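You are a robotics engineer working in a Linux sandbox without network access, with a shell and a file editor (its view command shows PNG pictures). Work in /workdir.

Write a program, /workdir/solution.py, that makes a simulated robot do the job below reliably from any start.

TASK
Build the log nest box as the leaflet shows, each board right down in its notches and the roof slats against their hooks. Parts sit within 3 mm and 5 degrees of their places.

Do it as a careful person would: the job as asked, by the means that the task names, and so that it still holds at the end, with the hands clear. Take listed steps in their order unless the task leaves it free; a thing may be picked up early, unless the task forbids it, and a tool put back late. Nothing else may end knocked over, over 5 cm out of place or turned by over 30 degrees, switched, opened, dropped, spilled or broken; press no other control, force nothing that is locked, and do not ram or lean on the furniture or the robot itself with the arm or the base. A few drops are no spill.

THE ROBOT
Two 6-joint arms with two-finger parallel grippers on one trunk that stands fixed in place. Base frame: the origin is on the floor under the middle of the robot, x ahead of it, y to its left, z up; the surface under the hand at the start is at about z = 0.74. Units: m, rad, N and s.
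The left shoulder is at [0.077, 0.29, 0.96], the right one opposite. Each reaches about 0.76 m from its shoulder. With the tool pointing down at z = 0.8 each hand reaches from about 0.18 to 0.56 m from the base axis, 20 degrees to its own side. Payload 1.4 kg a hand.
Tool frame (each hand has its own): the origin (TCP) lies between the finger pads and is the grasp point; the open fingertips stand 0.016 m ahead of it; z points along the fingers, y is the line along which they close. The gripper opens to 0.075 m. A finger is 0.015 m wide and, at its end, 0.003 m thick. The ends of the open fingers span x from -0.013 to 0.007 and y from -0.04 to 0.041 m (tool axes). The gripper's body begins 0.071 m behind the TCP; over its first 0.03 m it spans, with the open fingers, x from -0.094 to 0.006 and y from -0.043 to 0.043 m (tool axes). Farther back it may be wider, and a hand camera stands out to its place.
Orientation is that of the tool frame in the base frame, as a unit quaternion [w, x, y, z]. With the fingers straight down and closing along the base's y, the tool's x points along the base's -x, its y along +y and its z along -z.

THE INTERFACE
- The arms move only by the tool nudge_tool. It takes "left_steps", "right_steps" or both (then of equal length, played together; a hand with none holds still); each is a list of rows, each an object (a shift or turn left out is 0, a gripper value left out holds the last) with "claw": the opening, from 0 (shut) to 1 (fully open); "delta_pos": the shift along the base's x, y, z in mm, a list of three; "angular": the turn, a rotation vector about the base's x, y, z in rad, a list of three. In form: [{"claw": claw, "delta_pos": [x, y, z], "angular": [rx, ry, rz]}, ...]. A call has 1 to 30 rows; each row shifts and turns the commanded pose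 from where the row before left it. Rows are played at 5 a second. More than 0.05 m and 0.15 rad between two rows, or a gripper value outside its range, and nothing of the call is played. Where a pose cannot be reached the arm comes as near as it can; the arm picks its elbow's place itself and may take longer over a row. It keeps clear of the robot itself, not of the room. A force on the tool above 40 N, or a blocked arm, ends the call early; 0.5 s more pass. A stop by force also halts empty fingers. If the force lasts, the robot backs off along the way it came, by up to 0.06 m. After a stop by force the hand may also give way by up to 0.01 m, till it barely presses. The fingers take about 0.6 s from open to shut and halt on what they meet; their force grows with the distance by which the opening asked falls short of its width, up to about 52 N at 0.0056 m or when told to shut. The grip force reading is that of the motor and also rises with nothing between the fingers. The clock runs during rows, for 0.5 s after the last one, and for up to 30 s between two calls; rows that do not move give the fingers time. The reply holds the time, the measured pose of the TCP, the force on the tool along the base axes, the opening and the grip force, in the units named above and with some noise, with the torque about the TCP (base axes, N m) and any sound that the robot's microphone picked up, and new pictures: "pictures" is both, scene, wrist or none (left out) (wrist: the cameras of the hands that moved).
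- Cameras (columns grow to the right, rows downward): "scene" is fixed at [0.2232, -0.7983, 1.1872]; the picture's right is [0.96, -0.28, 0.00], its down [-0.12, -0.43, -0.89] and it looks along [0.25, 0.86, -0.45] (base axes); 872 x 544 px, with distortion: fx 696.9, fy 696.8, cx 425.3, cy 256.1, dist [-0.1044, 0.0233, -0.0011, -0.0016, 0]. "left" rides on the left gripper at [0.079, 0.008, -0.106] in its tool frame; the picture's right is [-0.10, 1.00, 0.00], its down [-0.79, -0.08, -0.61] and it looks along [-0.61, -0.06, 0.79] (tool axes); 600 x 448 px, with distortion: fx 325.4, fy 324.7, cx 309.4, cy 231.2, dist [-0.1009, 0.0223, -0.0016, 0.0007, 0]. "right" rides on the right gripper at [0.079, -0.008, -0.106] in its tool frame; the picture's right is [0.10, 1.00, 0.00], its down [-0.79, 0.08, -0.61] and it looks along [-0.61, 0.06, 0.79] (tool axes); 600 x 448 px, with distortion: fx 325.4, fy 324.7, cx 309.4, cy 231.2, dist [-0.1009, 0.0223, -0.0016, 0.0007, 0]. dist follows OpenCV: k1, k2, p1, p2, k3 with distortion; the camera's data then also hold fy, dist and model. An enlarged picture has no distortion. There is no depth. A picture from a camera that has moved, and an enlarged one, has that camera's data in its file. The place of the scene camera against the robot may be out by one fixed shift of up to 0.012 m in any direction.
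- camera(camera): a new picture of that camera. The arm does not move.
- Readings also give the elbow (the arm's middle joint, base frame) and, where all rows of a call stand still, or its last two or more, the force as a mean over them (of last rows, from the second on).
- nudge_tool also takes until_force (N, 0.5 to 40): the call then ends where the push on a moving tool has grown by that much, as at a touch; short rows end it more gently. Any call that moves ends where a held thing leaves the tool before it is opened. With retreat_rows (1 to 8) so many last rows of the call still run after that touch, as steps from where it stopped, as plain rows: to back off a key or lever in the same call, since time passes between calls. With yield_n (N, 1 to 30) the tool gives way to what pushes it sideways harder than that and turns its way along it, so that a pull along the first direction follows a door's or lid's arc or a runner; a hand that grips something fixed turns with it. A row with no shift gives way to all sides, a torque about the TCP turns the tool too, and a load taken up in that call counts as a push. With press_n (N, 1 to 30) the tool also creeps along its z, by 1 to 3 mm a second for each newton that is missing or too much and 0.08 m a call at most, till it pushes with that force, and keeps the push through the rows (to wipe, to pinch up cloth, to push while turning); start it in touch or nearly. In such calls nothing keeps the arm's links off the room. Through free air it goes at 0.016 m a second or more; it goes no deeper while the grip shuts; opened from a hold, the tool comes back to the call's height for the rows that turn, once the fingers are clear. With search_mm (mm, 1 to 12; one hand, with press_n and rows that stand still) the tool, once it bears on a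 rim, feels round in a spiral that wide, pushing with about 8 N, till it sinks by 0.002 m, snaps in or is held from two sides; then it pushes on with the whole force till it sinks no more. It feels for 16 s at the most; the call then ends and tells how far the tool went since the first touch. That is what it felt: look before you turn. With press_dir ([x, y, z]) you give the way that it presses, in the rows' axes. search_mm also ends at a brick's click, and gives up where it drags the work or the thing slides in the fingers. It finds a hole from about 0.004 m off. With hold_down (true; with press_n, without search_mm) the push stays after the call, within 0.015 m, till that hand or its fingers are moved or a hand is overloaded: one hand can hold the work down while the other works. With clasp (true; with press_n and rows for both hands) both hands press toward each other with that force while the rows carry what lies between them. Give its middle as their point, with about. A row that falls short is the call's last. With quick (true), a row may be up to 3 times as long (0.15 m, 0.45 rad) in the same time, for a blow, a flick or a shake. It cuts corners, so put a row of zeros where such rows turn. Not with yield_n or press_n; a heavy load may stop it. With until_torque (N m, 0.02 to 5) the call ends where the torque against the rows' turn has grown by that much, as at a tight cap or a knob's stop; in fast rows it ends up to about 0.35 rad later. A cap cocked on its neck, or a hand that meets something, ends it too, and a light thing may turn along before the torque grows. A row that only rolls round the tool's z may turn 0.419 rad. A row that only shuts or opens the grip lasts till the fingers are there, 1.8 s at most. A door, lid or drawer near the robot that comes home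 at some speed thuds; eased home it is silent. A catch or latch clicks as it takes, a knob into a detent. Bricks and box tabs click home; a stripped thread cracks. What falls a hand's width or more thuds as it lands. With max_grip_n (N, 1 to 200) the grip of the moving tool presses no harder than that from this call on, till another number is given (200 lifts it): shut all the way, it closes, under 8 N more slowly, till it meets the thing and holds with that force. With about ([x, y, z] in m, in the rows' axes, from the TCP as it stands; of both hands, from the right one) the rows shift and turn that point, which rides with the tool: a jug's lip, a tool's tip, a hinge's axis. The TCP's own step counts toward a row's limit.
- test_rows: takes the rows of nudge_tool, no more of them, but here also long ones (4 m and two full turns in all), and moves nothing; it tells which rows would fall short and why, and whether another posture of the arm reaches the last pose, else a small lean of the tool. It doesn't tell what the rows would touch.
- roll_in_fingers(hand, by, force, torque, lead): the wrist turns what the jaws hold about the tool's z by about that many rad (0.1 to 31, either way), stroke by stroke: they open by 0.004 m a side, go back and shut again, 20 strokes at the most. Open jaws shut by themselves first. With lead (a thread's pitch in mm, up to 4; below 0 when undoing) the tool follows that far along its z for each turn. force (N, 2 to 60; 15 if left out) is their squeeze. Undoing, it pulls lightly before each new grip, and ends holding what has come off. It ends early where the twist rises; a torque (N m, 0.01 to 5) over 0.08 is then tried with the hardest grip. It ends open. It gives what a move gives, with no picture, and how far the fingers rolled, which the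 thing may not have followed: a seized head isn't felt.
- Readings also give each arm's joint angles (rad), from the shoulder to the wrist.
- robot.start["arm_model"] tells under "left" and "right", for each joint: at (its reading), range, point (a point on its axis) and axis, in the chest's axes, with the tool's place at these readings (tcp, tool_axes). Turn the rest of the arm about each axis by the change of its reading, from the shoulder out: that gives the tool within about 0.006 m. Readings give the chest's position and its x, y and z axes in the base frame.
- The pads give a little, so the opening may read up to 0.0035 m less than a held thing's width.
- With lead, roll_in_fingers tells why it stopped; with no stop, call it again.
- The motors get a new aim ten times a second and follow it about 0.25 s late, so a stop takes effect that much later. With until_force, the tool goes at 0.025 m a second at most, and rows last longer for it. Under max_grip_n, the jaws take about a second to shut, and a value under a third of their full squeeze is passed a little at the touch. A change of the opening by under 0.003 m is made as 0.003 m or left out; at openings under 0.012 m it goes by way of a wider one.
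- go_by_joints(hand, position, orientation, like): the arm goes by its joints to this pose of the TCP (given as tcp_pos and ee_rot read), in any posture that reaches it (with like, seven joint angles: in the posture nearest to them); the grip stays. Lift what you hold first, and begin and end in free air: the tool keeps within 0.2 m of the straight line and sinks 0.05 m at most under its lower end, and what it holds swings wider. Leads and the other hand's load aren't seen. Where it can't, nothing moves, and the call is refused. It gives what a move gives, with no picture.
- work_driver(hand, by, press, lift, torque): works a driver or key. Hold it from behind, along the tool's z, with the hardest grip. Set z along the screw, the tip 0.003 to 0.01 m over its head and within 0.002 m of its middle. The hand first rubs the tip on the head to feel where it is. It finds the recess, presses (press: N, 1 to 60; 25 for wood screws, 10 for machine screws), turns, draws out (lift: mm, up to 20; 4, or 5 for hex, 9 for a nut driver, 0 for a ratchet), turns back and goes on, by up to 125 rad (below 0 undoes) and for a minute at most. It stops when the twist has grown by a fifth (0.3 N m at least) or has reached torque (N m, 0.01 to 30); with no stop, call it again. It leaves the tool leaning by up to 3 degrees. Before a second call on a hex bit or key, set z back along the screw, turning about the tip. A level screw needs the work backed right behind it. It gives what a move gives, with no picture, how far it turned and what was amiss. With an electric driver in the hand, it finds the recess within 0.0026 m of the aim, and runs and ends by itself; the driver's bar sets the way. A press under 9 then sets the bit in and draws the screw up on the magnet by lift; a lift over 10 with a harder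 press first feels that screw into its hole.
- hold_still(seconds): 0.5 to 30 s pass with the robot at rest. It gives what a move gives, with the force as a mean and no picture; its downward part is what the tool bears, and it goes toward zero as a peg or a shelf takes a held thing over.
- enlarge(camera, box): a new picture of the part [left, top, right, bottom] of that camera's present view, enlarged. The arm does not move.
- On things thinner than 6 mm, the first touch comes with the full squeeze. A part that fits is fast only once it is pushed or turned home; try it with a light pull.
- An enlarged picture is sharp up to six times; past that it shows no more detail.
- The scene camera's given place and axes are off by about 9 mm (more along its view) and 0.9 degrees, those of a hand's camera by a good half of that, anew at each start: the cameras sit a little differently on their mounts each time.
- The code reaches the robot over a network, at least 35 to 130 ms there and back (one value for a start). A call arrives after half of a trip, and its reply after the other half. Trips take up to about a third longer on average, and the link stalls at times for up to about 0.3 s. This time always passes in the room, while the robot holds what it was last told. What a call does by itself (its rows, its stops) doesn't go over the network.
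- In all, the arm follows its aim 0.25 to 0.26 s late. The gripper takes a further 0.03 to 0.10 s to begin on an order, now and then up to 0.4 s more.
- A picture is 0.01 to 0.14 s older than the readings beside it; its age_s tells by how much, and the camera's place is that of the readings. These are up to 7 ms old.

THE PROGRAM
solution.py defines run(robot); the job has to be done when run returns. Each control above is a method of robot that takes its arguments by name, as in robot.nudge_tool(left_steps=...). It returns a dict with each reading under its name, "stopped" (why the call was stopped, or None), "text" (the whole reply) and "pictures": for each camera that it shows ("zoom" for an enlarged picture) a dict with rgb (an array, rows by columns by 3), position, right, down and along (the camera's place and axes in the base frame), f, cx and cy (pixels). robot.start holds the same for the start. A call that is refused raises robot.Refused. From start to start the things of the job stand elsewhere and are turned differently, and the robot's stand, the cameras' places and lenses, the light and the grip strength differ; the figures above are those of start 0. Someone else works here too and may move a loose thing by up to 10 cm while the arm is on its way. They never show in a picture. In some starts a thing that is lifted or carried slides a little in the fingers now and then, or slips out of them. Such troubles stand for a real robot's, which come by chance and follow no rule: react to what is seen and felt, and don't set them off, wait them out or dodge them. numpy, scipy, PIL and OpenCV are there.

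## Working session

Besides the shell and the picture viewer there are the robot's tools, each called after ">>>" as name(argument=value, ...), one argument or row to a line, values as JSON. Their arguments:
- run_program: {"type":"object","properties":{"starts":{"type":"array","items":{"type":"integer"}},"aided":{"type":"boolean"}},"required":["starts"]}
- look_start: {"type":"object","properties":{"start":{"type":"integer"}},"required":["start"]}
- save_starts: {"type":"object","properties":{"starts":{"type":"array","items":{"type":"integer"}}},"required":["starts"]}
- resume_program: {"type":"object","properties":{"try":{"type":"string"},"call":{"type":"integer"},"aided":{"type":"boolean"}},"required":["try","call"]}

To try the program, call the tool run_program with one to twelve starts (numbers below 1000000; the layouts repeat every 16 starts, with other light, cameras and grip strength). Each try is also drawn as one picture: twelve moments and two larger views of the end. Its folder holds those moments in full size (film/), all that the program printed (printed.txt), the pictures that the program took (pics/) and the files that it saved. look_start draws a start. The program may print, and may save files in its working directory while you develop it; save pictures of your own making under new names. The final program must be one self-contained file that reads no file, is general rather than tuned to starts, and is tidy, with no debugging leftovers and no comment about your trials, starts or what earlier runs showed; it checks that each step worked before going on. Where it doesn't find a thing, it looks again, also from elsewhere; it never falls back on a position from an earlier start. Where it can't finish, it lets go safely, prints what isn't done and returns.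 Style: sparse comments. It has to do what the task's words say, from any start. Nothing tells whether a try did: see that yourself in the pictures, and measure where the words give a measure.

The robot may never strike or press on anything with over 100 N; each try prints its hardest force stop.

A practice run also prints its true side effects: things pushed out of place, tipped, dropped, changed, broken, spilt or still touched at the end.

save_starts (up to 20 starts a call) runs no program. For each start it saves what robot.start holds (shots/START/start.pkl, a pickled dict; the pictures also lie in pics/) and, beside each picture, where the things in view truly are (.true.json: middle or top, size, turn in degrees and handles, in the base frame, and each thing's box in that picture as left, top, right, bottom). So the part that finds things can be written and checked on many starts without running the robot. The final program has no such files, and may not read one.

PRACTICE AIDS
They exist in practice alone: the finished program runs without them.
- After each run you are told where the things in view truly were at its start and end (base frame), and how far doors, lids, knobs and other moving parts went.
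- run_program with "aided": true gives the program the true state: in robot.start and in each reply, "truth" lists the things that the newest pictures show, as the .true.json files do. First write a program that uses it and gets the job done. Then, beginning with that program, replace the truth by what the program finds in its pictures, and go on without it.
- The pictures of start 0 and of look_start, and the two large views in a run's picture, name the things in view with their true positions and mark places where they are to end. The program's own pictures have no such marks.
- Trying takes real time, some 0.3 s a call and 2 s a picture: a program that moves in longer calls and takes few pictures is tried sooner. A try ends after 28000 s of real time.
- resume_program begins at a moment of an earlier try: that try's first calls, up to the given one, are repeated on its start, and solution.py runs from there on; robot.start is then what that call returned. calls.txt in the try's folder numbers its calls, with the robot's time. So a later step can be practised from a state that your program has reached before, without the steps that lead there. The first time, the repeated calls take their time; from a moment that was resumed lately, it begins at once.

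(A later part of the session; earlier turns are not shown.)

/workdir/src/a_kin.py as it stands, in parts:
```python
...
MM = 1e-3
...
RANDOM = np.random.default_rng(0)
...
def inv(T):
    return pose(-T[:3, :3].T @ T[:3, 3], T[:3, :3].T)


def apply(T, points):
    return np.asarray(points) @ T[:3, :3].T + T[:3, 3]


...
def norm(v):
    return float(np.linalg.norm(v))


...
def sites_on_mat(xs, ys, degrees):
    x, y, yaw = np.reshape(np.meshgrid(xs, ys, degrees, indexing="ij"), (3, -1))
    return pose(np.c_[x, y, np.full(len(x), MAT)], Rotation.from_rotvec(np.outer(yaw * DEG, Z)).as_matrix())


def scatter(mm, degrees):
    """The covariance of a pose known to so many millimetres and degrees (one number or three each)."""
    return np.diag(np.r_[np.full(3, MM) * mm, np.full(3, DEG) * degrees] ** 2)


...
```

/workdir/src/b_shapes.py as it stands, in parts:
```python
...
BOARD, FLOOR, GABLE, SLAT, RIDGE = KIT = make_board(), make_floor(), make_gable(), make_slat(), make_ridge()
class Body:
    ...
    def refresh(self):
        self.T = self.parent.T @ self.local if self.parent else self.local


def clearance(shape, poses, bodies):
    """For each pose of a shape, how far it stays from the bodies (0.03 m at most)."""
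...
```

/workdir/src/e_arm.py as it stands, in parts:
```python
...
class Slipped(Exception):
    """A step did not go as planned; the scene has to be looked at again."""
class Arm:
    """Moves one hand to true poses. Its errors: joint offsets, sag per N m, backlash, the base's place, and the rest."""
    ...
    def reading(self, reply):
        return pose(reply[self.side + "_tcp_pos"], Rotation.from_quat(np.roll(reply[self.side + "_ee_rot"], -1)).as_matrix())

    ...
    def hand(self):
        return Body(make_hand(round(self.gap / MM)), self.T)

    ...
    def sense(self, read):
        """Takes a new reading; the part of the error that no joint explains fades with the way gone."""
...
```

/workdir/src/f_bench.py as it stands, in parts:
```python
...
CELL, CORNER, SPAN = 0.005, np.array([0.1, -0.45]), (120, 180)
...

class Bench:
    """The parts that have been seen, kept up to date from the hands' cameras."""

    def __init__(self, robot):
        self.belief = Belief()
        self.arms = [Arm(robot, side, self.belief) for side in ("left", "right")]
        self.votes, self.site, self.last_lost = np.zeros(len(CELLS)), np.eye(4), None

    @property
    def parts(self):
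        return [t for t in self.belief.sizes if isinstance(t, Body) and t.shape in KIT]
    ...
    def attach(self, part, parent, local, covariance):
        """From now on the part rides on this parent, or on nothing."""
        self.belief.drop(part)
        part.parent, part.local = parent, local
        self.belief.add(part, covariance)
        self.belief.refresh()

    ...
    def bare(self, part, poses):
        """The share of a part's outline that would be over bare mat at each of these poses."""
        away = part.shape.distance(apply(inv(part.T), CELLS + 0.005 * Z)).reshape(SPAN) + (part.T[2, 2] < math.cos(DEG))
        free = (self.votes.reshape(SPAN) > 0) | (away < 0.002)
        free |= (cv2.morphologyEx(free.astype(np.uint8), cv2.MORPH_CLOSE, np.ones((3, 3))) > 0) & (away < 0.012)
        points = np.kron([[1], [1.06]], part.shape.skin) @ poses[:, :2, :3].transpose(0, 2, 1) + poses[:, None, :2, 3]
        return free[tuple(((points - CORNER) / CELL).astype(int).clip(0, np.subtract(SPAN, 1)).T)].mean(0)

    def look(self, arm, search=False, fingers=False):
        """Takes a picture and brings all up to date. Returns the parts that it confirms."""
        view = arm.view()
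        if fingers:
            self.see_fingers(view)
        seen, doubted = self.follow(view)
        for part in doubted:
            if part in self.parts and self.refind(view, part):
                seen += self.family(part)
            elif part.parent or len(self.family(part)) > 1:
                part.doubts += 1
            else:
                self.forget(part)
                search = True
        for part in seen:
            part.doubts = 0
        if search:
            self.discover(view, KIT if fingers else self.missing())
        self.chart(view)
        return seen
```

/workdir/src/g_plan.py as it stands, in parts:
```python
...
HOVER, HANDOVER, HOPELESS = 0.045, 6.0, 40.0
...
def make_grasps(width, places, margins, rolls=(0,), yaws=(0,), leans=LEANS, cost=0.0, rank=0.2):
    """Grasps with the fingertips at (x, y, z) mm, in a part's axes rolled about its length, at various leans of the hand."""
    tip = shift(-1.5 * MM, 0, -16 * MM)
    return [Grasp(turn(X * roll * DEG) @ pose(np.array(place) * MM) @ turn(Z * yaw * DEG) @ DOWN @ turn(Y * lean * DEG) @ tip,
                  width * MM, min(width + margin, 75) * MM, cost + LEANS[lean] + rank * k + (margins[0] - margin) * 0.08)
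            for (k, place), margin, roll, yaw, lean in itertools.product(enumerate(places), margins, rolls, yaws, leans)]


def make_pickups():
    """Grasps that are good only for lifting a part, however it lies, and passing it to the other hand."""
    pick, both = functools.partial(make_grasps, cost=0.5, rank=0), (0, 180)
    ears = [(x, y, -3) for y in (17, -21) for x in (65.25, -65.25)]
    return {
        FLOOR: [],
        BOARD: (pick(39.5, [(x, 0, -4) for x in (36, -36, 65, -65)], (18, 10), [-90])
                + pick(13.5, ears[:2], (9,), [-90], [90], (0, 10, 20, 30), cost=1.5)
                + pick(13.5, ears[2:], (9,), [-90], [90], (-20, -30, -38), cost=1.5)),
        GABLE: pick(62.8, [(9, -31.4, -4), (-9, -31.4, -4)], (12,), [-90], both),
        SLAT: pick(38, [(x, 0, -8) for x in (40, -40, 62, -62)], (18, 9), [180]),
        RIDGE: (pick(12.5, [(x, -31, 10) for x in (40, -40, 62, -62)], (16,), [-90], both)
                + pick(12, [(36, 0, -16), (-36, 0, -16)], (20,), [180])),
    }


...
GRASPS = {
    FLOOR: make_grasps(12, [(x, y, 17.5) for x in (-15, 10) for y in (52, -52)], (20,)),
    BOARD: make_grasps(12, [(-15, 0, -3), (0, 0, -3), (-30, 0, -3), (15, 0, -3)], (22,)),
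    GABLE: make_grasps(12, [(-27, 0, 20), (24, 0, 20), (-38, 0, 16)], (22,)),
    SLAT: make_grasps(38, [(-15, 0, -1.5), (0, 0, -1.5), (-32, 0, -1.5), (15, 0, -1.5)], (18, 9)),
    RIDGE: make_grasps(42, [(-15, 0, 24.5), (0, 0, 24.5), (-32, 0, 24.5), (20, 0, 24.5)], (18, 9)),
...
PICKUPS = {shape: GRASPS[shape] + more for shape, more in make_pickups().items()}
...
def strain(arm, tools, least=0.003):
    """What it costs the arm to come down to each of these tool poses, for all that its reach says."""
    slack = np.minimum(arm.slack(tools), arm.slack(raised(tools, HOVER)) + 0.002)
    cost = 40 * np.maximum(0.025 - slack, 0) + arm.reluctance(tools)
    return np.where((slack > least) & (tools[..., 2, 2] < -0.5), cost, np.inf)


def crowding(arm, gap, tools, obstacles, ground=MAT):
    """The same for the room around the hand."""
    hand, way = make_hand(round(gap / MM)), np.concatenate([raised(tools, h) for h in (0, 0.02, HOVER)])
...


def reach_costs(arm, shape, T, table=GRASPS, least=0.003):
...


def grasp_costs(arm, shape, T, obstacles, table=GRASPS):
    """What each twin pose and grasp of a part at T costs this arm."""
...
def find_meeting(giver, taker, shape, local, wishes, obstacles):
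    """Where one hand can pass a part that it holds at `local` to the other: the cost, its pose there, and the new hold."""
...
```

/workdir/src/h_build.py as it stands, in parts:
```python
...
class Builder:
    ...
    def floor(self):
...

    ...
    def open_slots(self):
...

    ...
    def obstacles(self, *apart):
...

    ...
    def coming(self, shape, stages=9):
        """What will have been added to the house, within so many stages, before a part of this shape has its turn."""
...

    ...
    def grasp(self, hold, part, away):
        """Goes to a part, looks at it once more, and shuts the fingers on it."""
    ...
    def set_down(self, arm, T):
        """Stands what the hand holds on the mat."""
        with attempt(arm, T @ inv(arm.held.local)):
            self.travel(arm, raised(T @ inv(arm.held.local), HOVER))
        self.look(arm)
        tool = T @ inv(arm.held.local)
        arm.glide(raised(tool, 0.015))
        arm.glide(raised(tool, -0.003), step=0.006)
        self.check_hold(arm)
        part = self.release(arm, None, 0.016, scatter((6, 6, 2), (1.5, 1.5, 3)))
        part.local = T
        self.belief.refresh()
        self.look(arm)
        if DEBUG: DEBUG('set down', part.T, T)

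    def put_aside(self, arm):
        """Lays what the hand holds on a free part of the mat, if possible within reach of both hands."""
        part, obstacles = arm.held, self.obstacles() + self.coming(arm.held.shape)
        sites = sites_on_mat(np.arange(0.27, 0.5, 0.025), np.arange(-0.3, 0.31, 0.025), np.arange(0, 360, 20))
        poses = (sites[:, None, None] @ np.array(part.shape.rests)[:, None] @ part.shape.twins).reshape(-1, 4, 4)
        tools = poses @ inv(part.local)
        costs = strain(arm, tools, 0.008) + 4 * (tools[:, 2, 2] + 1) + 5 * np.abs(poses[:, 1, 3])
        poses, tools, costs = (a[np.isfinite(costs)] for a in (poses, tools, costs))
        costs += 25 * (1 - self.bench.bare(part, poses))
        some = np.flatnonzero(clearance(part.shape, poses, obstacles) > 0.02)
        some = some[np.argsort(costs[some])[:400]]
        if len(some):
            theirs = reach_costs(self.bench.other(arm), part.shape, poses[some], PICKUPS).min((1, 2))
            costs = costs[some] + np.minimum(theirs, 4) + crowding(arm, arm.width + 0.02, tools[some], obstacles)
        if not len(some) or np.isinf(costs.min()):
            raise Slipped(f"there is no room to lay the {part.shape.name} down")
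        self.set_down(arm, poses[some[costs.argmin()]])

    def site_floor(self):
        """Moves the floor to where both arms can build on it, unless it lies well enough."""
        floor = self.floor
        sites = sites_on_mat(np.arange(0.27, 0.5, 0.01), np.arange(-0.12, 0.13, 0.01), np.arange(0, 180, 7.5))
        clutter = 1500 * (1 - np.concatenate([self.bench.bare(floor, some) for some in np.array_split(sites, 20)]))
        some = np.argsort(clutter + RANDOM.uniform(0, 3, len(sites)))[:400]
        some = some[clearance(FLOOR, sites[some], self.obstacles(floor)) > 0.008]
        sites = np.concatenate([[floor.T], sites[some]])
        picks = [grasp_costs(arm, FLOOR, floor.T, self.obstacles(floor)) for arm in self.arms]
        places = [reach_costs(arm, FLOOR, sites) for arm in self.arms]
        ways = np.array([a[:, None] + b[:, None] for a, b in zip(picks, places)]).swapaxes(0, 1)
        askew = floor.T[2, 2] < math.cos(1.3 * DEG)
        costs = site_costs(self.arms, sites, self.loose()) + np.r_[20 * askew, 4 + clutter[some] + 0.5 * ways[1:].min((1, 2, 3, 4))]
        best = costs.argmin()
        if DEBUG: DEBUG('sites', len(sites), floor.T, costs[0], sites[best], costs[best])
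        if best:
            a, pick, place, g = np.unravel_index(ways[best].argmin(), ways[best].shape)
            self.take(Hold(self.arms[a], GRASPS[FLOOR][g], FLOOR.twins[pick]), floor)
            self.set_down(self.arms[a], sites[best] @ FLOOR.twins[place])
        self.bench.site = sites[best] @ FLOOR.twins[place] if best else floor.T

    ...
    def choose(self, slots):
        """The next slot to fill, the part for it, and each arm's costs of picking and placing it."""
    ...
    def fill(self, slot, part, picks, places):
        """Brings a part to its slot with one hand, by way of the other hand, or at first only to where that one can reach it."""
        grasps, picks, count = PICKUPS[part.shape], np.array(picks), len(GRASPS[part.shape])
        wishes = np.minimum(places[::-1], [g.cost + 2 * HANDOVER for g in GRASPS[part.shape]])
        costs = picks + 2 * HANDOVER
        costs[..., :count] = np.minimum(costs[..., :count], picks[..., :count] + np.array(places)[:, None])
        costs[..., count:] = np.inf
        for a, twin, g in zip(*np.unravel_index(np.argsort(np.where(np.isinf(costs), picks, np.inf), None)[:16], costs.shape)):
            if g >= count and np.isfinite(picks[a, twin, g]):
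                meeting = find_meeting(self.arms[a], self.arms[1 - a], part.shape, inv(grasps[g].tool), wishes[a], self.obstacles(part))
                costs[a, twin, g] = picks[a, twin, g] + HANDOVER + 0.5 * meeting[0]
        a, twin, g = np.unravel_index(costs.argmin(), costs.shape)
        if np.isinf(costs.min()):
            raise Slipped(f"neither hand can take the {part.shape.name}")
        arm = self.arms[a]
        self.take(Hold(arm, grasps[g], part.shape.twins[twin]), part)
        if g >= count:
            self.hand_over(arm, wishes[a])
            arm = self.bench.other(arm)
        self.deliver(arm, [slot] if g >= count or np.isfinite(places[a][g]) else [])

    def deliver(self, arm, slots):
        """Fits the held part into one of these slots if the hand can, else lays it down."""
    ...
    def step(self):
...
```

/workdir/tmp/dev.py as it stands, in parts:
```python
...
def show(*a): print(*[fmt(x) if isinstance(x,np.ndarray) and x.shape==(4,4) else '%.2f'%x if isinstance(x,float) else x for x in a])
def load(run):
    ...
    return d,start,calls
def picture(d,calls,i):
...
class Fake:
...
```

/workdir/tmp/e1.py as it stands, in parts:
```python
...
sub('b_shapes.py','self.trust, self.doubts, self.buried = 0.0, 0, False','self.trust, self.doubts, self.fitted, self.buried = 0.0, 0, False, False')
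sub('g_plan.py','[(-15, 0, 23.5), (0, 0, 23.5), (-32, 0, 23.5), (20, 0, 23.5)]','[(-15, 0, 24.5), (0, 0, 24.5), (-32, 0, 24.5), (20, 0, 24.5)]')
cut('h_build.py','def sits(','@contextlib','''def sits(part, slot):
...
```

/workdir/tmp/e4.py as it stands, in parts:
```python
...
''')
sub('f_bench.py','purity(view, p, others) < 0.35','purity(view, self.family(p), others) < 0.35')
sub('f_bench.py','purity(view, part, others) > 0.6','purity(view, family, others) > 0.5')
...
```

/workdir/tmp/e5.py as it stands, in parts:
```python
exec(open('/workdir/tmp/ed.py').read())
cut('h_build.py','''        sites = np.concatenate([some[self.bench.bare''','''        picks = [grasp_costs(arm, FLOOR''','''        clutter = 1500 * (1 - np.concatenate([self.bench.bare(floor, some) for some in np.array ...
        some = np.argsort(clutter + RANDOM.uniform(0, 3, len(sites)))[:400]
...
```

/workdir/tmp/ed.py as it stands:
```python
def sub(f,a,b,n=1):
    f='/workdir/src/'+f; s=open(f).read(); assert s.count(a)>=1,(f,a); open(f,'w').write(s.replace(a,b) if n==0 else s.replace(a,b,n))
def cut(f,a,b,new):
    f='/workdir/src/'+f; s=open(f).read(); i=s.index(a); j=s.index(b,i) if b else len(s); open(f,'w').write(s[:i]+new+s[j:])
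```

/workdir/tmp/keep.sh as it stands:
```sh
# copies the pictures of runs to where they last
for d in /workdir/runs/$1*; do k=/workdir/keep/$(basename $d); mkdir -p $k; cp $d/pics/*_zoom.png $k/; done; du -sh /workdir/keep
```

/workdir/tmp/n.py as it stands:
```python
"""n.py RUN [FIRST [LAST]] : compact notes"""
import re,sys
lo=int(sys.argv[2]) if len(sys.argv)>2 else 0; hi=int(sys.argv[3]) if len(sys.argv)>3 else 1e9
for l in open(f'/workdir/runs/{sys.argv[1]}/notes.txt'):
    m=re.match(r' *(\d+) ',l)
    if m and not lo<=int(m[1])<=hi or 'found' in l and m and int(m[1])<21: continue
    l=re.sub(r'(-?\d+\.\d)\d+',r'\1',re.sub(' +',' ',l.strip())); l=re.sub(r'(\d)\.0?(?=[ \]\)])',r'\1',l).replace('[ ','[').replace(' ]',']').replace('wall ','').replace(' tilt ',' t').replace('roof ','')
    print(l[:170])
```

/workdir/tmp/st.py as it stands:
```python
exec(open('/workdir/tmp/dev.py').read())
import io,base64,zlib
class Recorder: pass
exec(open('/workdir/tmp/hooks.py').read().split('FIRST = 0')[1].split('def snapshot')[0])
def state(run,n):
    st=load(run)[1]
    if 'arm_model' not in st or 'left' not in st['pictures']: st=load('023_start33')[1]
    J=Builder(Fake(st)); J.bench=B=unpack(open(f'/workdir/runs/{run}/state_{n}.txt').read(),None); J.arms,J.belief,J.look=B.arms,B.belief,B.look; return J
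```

```bash
cd /workdir && sh tmp/keep.sh 025; python tmp/n.py 025_start35 255 330 | grep -v "gap\|entry" | cut -c1-120 | head -14; echo; python tmp/n.py 025_start33 | grep -B12 -A8 TROUBLE | cut -c1-130
```

```text
200M	/workdir/keep
256 down [-0.6 2.4 -0.5] [0.1 -0 -0] play [-0.1 0.5]
259 placed [-1.3 0.6 -1] [0 0 0] 0 (400.7 13.5 749.9 | -91.6 t0.1)
259 choose slat 6 7.0
261 take right slat (278.6 -214.9 754.1 | 1.7 t0.3) tool (267.9 -215.3 768.1 | -178.2 t10) moved [0 -0 -0]
272 set down (444.8 -174.6 753.6 | -59.9 t0.7) (445 -175 754 | -60 t0)
272 choose slat 6 6.0
274 take right slat (444.9 -174.7 754 | -59.9 t0.2) tool (453.1 -188.8 768.5 | -59.9 t10.2) moved [0.1 -0.2 0.1]
285 set down (445.6 -174 754.1 | 119.7 t0.6) (445 -175 754 | 120 t0)
285 choose slat 6 6.0
287 take right slat (445.7 -174 754.2 | 119.7 t0.8) tool (453.8 -188.4 768.5 | -60.2 t10.6) moved [0 -0 0]
298 set down (445.1 -174.4 754.4 | 119.8 t0.6) (445 -175 754 | 120 t0)
298 choose slat 6 6.0
300 take right slat (445 -174.3 754.3 | 119.8 t0.7) tool (453.1 -188.7 768.7 | -60.1 t10.5) moved [-0 -0 -0]
311 set down (344.9 -224.3 754 | 0.1 t0.3) (345 -225 754 | -0 t0)

244 down [1.5 1.9 -0] [0.2 -0.1 0] play [0.1 0.7]
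247 placed [1.8 0.8 -0.3] [0 -0.2 0.1] 0 (416.4 -13.1 749.8 | 90.1 t0.1)
247 choose slat 6 4.2
251 take left slat (334.7 -190.6 754.1 | 3.5 t0.2) tool (327.9 -191 767.1 | 3.4 t19.9) moved [0 -0 0]
254 gap 37.1 [0.1 0.4 2.3] [0.1 -0.1 0]
260 entry True True off [7.1 2.1 27.2]
262 down [-3.5 0 1] [0.4 -0.2 0] play [-0.1 -0]
265 placed [3.2 0.3 1.2] [-0.4 -0 0.7] 0 (416.5 -12.9 749.8 | 90.3 t0.1)
265 inspect [415.1 67.9 882] left (440.8 110.9 972.2 | -114.3 t22.6)
267 again [3.6 0.1 3.9] [-0.6 -0.7 0.1] 0
267 inspect [439.5 18.2 916.3] left (455.1 73 1010.4 | -95.9 t26.6)
269 again [3.3 0 3.9] [-0 -1.7 0.2] 0
269 TROUBLE the slat does not sit right
269 choose slat 6 0.0
271 take left slat (413.2 45 895.2 | -0.2 t35) tool (397.4 53.3 907.6 | -174.5 t35.6) moved [0.3 0 0.4]
274 gap 37.1 [-1.9 -0.4 -0.5] [0.1 -0.4 -0.2]
279 entry True True off [-0.3 -0.9 31.3]
281 down [1 -2.8 -0.7] [0 -0.4 -0.1] play [0 0.4]
284 placed [-0.2 0.8 -0.9] [-0 0.5 0.4] 0 (416.5 -12.4 749.8 | 90 t0.1)
284 rescue ridge 2.4
287 take right ridge (588.3 -59.3 745.6 | 87.6 t60.3) tool (599.8 -120.5 783.6 | 82.6 t31.2) moved [-0 -0 0]
```

```bash
cd /workdir && cat > tmp/e6.py <<'EOF'
exec(open('/workdir/tmp/ed.py').read())
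sub('g_plan.py','''    return {
        FLOOR: [],
        BOARD: (pick(''','''    ends = functools.partial(make_grasps, leans=(-20, -30, -38), cost=0.5, rank=0)
    return {
        FLOOR: [],
        BOARD: (ends(12, [(-56, 0, -5)], (22,)) + pick(''')
sub('g_plan.py','GABLE: pick(62.8','GABLE: ends(12, [(-52, 0, 13)], (22,)) + pick(62.8')
sub('g_plan.py','SLAT: pick(38','SLAT: ends(38, [(-56, 0, -1)], (18, 9)) + pick(38')
sub('g_plan.py','RIDGE: (pick(12.5','RIDGE: (ends(42, [(-56, 0, 24)], (18,)) + pick(12.5')
sub('h_build.py','if g >= count and np.isfinite(picks[a, twin, g]):','if g >= count and picks[a, twin, g] + HANDOVER < costs.min():')
EOF
python tmp/e6.py; cat > tmp/t52.py <<'EOF'
exec(open('/workdir/tmp/st.py').read())
J=state('025_start35',259)
for shape,w,z in ((SLAT,38,-1),(BOARD,12,-5),(GABLE,12,13),(RIDGE,42,24)):
  for x in (-56,56):
    out=[]
    for lean in (-38,-30,-20,0,20,30):
        g=make_grasps(w,[(x,0,z)],(18,),leans=(lean,))[0]; J.arms[1].gap=w*MM; t=time.time()
        c,T,h=find_meeting(J.arms[1],J.arms[0],shape,inv(g.tool),np.array([k.cost for k in GRASPS[shape]]),J.obstacles())
        out.append('%d: %.1f%s'%(lean,c,'' if h is None else ' (g%.1f)'%h.grasp.cost))
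    print(shape.name,x,out,round(time.time()-t,2))
EOF
OMP_NUM_THREADS=1 python tmp/t52.py
```

```text
roof slat -56 ['-38: 2.7 (g1.3)', '-30: inf', '-20: inf', '0: inf', '20: inf', '30: inf'] 0.12
roof slat 56 ['-38: inf', '-30: inf', '-20: inf', '0: inf', '20: inf', '30: 2.7 (g1.3)'] 0.12
wall board -56 ['-38: 1.9 (g0.1)', '-30: 1.9 (g0.1)', '-20: 2.3 (g0.3)', '0: 2.0 (g0.1)', '20: 2.8 (g0.4)', '30: inf'] 0.08
wall board 56 ['-38: 1.8 (g0.3)', '-30: 1.8 (g0.3)', '-20: 2.3 (g0.7)', '0: 2.2 (g0.1)', '20: 1.9 (g0.1)', '30: 1.7 (g0.1)'] 0.15
gable -56 ['-38: 1.7 (g1.3)', '-30: 3.1 (g1.3)', '-20: inf', '0: inf', '20: inf', '30: inf'] 0.07
gable 56 ['-38: inf', '-30: inf', '-20: inf', '0: inf', '20: inf', '30: 2.4 (g1.3)'] 0.1
ridge -56 ['-38: 2.5 (g1.3)', '-30: inf', '-20: inf', '0: inf', '20: inf', '30: inf'] 0.11
ridge 56 ['-38: inf', '-30: inf', '-20: inf', '0: inf', '20: inf', '30: 2.6 (g1.3)'] 0.1
```

```bash
cd /workdir && cat > tmp/e7.py <<'EOF'
exec(open('/workdir/tmp/ed.py').read())
sub('g_plan.py','leans=(-20, -30, -38), cost=0.5, rank=0)','leans=(-30, -38), cost=0.5, rank=0)')
sub('h_build.py','''        part.local = T
        self.belief.refresh()
''','')
sub('h_build.py','scatter((6, 6, 2), (1.5, 1.5, 3))','scatter((4, 4, 2), (1.5, 1.5, 2))')
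cut('h_build.py','    def put_aside(','    def site_floor','''    def put_aside(self, arm, urge=4):
        """Lays what the hand holds on a free part of the mat, with some urge to be within reach of the other hand."""
        part, other, obstacles = arm.held, self.bench.other(arm), self.obstacles() + self.coming(arm.held.shape)
        sites = sites_on_mat(np.arange(0.27, 0.5, 0.025), np.arange(-0.3, 0.31, 0.025), np.arange(0, 360, 20))
        poses = (sites[:, None, None] @ np.array(part.shape.rests)[:, None] @ part.shape.twins).reshape(-1, 4, 4)
        tools = poses @ inv(part.local)
        costs = strain(arm, tools, 0.008) + 4 * (tools[:, 2, 2] + 1) + 5 * np.abs(poses[:, 1, 3])
        poses, tools, costs = (a[np.isfinite(costs)] for a in (poses, tools, costs))
        costs += 25 * (1 - self.bench.bare(part, poses)) + 25 * (1 - self.bench.on_mat(part, poses))
        some = np.flatnonzero(clearance(part.shape, poses, obstacles) > 0.015)
        some = some[np.argsort(costs[some])]
        some, options = np.r_[some[:300], RANDOM.permutation(some[300:])[:600]], []
        if len(some):
            costs[some] += crowding(arm, arm.width + 0.02, tools[some], obstacles)
            theirs = reach_costs(other, part.shape, poses[some], PICKUPS).min((1, 2))
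            options = [(costs[k] + min(grasp_costs(other, part.shape, poses[k], obstacles, PICKUPS).min(), urge), k)
                       for k in some[np.argsort(costs[some] + np.minimum(theirs, urge))[:30]]]
        if not options or np.isinf(min(options)[0]):
            raise Slipped(f"there is no room to lay the {part.shape.name} down")
        self.set_down(arm, poses[min(options)[1]])

''')
sub('h_build.py','''        self.deliver(arm, [slot] if g >= count or np.isfinite(places[a][g]) else [])
''','''        if g >= count or np.isfinite(places[a][g]):
            self.deliver(arm, [slot])
        else:
            self.put_aside(arm, HOPELESS if np.isinf(places[a].min()) else 4)
''')
cut('f_bench.py','''        points = np.kron([[1], [1.06]]''','    def look(self, arm','''        return covered(free, part.shape, poses)

    def on_mat(self, part, poses):
        """The same for the mat with its racks."""
        mat = cv2.morphologyEx((self.votes > 0).reshape(SPAN).astype(np.uint8), cv2.MORPH_OPEN, np.ones((2, 2)))
        if mat.any():
            cv2.fillConvexPoly(mat, cv2.convexHull(cv2.findNonZero(mat)), 1)
        return covered(mat, part.shape, poses)

''')
sub('f_bench.py','''

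class Bench:''','''

def covered(area, shape, poses):
    points = np.kron([[1], [1.06]], shape.skin) @ poses[:, :2, :3].transpose(0, 2, 1) + poses[:, None, :2, 3]
    return area[tuple(((points - CORNER) / CELL).astype(int).clip(0, np.subtract(SPAN, 1)).T)].mean(0)


class Bench:''')
EOF
python tmp/e7.py; cat > tmp/t53.py <<'EOF'
exec(open('/workdir/tmp/st.py').read())
DEBUG=show
for run,n in (('025_start35',259),('025_start35',272),('020_start23',234)):
    J=state(run,n)
    if run[:3]=='020':
        for p in J.bench.parts: p.fitted=p.parent is not None
    def take(hold,part): hold.arm.held=part; hold.arm.gap=hold.arm.width=hold.grasp.width; J.bench.attach(part,hold.arm,inv(hold.grasp.tool),scatter(1,1))
    J.take=take; J.set_down=lambda a,T:show(a.side,T,J.bench.bare(a.held,T[None]),J.bench.on_mat(a.held,T[None])); J.hand_over=lambda *a:print('handover'); J.deliver=lambda *a:print('deliver')
    t=time.time(); J.fill(*J.choose(J.open_slots())); print(round(time.time()-t,1))
d,s,c=load('025_start38'); r=[k[2]['truth'] for k in c if k[0]=='enlarge']; print(r[-5][0],[t['name'][-5:] for t in r[-5]])
EOF
OMP_NUM_THREADS=1 python tmp/t53.py
```

```text
choose roof slat 6 7.01
right (270.0 25.0 754.0 | 100.0 tilt 0.0) [0.86] [1.]
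1.4
choose roof slat 6 6.00
right (270.0 25.0 754.0 | 100.0 tilt 0.0) [0.86] [1.]
1.5
choose roof slat 6 6.38
right (445.0 -150.0 754.0 | 0.0 tilt 0.0) [1.] [1.]
1.4
{'name': 'nest box floor', 'centre': [0.434, 0.007, 0.767], 'size': [0.164, 0.164, 0.035], 'yaw': -98.0, 'tilt': 0, 'foot_top_z': [0.75, 0.785]} ['floor', 'board', 'board', 'board', 'board', 'board', 'board', 'board', 'board', 'board', 'board', 'gable', 'gable', ' slat', ' slat', ' slat']
```

```bash
cd /workdir && cat > tmp/ep.py <<'EOF'
"""episode(run, n, hook): replays one step from a snapshot with the present src"""
exec(open('/workdir/tmp/st.py').read())
load=functools.lru_cache(None)(load)
def states(run): return sorted(int(f.split('_')[-1][:-4]) for f in glob.glob(f'/workdir/runs/{run}/state_*'))
find_route=lambda arm,goal,*a:[goal]
plain_view,plain_look=Arm.view,Bench.look
def episode(run,n,hook,J=None):
    d,start,calls=load(run); J=J or state(run,n); at=[n]; f=Fake(start); last=[None]
    def kind(i):
        if i>=len(calls): raise EOFError
        c=calls[i]
        if c[0]=='enlarge': return 'look'
        rows=next(v for k,v in c[1].items() if 'steps' in k)
        return 'grip' if len(rows)==1 and 'claw' in rows[0] and norm(rows[0]['delta_pos'])<1e-6 else 'move'
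    def advance():
        c=calls[at[0]]; arm=J.arms['right_steps' in c[1]]; arm.gap=c[2][arm.side+'_finger_gap']; arm.sense(arm.reading(c[2])); arm.command=arm.read; at[0]+=1
    def play(s,poses,gap=None,**k):
        while kind(at[0])=='move': advance()
    def grip(s,gap,**k):
        play(s,[])
        if kind(at[0])!='grip': raise EOFError
        advance()
    def view(s):
        play(s,[])
        if kind(at[0])!='look' or calls[at[0]][1]['camera']!=s.side: raise EOFError
        s.robot=f; f.pic=picture(d,calls,at[0]); at[0]+=1; last[0]=plain_view(s); return last[0]
    def look(arm,*a,**k):
        r=Bench.look(J.bench,arm,*a,**k); hook(J,arm,last[0],at[0],calls[at[0]-1][2].get('truth')); return r
    Arm.play,Arm.grip,Arm.view,J.look=play,grip,view,look
    try: J.step()
    except EOFError: return 'diverged at %d'%at[0]
    except Slipped as e: return str(e)
def centre(p): return apply(p.T,(p.shape.low+p.shape.high)/2)
def error(J,p,truth):
    fl=[np.array(t['centre']) for t in truth if 'floor' in t['name']]; c=[np.array(t['centre']) for t in truth if p.shape.name in t['name']]
    if not fl or not c or not J.floor: return None
    e=min((centre(p)-centre(J.floor)-(k-fl[0]) for k in c),key=norm)
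    return e if norm(e)<.012 else None
EOF
cat > tmp/ev.py <<'EOF'
"""ev.py [patch code] : in-hand errors against the truth, in tool axes"""
exec(open('/workdir/tmp/ep.py').read())
import multiprocessing as mp
for a in sys.argv[1:]: exec(a)
def one(job):
    out=[]
    def hook(J,arm,v,i,truth):
        if arm.held and arm.held.shape is not FLOOR and J.floor and norm(arm.held.T[:2,3]-J.floor.T[:2,3])<.1:
            e=error(J,arm.held,truth)
            if e is not None:
                R=arm.held.T[:3,:3]; R=R*np.sign([R[:,0]@arm.T[:3,0],R[:,1]@arm.T[:3,1],R[2,2]])
                out.append((job[0],i,arm.held.shape.name,min(len(out),3),e@R/MM))
    return out,episode(*job,hook)
jobs=[(r,n) for r in ('025_start33','025_start34','025_start35','025_start38') for n in states(r) if not(r[-2:]=='35' and n>258)]
res=mp.Pool(2).map(one,jobs); rows=[o for r,_ in res for o in r]; pickle.dump(rows,open('/workdir/tmp/ev.pkl','wb'))
print(sum(bool(m) for _,m in res),'of',len(res),'cut short')
for name in ('wall board','gable','roof slat'):
    for k in range(4):
        E=np.array([r[4] for r in rows if r[2]==name and r[3]==k])
        if len(E): print(name,['hover','entry','down','peck'][k],len(E),'mean',E.mean(0),'sd',E.std(0),'max',abs(E).max(0))
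EOF
time OMP_NUM_THREADS=1 python tmp/ev.py
```

```text
7 of 90 cut short
wall board hover 40 mean [-0.33 -0.08 -0.45] sd [0.7  0.46 1.08] max [1.7  1.06 4.05]
wall board entry 40 mean [-0.49  0.02 -0.53] sd [0.77 0.45 0.99] max [1.99 0.95 3.98]
wall board down 40 mean [-0.47 -0.2  -0.73] sd [0.82 0.4  0.73] max [2.09 1.04 2.14]
wall board peck 10 mean [-0.37  0.01  0.19] sd [1.04 0.45 0.98] max [1.7  0.91 2.45]
gable hover 8 mean [ 0.34 -0.04  0.25] sd [1.71 0.67 1.77] max [3.59 1.45 3.77]
gable entry 8 mean [ 0.15 -0.07  0.29] sd [1.46 0.62 1.31] max [3.25 1.1  3.08]
gable down 8 mean [ 0.19  0.04 -0.17] sd [2.12 0.64 1.35] max [4.93 1.31 3.11]
gable peck 5 mean [-0.28  0.69  0.15] sd [0.49 0.41 0.28] max [1.2  1.24 0.51]
roof slat hover 11 mean [-0.45 -0.01 -0.75] sd [0.91 0.61 0.52] max [1.95 1.05 1.73]
roof slat entry 11 mean [-0.37 -0.09 -0.96] sd [0.98 0.53 0.6 ] max [2.9  1.06 1.9 ]
roof slat down 11 mean [-0.26 -0.32 -0.9 ] sd [0.76 0.53 1.11] max [1.6  1.15 3.33]
roof slat peck 1 mean [ 0.05  0.01 -0.2 ] sd [0. 0. 0.] max [0.05 0.01 0.2 ]
real	1m55.786s
user	3m47.443s
sys	0m1.388s
```

```bash
cd /workdir && ls && wc -l src/*.py && cat build.py && ls runs | tail -20 && ls tmp | head -100
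```

```text
build.py
keep
pics
runs
shots
solution.py
src
start0
tmp
  175 src/a_kin.py
  180 src/b_shapes.py
  304 src/c_vision.py
   66 src/d_belief.py
  165 src/e_arm.py
  262 src/f_bench.py
  239 src/g_plan.py
  469 src/h_build.py
 1860 total
"""build.py [final | dev | EXPERIMENT.py] [RUN CALL to resume from]: joins src/*.py into solution.py"""
import glob,re,sys
mode=sys.argv[1] if len(sys.argv)>1 else 'dev'
s=''.join(open(f).read() for f in sorted(glob.glob('/workdir/src/[a-z]_*.py')))
if mode=='final':
    s=re.sub(r'(?m)^ *if DEBUG: .*\n','',s); assert 'DEBUG' not in s
else:
    if mode!='dev': s+='\n\n'+open(mode).read()
    if len(sys.argv)>2: s+='\nSTATE=(%s,%r)\n'%(sys.argv[3],open(f'/workdir/runs/{sys.argv[2]}/state_{sys.argv[3]}.txt').read())
    s+=open('/workdir/tmp/hooks.py').read()
compile(s,'solution.py','exec'); open('/workdir/solution.py','w').write(s); print(len(s.splitlines()),'lines')
019_start0
020_start0
020_start1
020_start23
020_start3
021_start23
022_start23
023_start32
023_start33
023_start34
023_start35
023_start36
023_start37
023_start38
023_start39
024_start38
025_start33
025_start34
025_start35
025_start38
a.png
b.png
cal0.pkl
cal7.pkl
calls.py
dev.py
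e1.py
e2.py
e3.py
e4.py
e5.py
e6.py
e7.py
ed.py
ep.py
ev.pkl
ev.py
exp10.py
exp11.py
exp2.py
exp3.py
exp30.py
exp4.py
exp5.py
exp6.py
exp7.py
exp8.py
exp9.py
fing.pkl
hooks.py
keep.sh
kin0.py
list.py
m.py
mont.py
n.py
o1.txt
rect.py
rp.py
scene0.png
scene1.png
scene2.png
scene3.png
sq.py
src_019
st.py
t1.py
t10.py
t11.py
t12.py
t13.py
t14.py
t15.py
t16.py
t17.py
t18.py
t19.py
t2.py
t20.py
t21.py
t22.py
t23.py
t24.py
t25.py
t26.py
t27.py
t28.py
t29.py
t3.py
t30.py
t31.py
t32.py
t33.py
t34.py
t35.py
t36.py
t37.py
t38.py
t39.py
t4.py
t40.py
t41.py
t42.py
t43.py
t44.py
t45.py
t46.py
t47.py
t48.py
t49.py
t5.py
t50.py
t51.py
t52.py
t53.py
t6.py
t7.py
t8.py
t9.py
```

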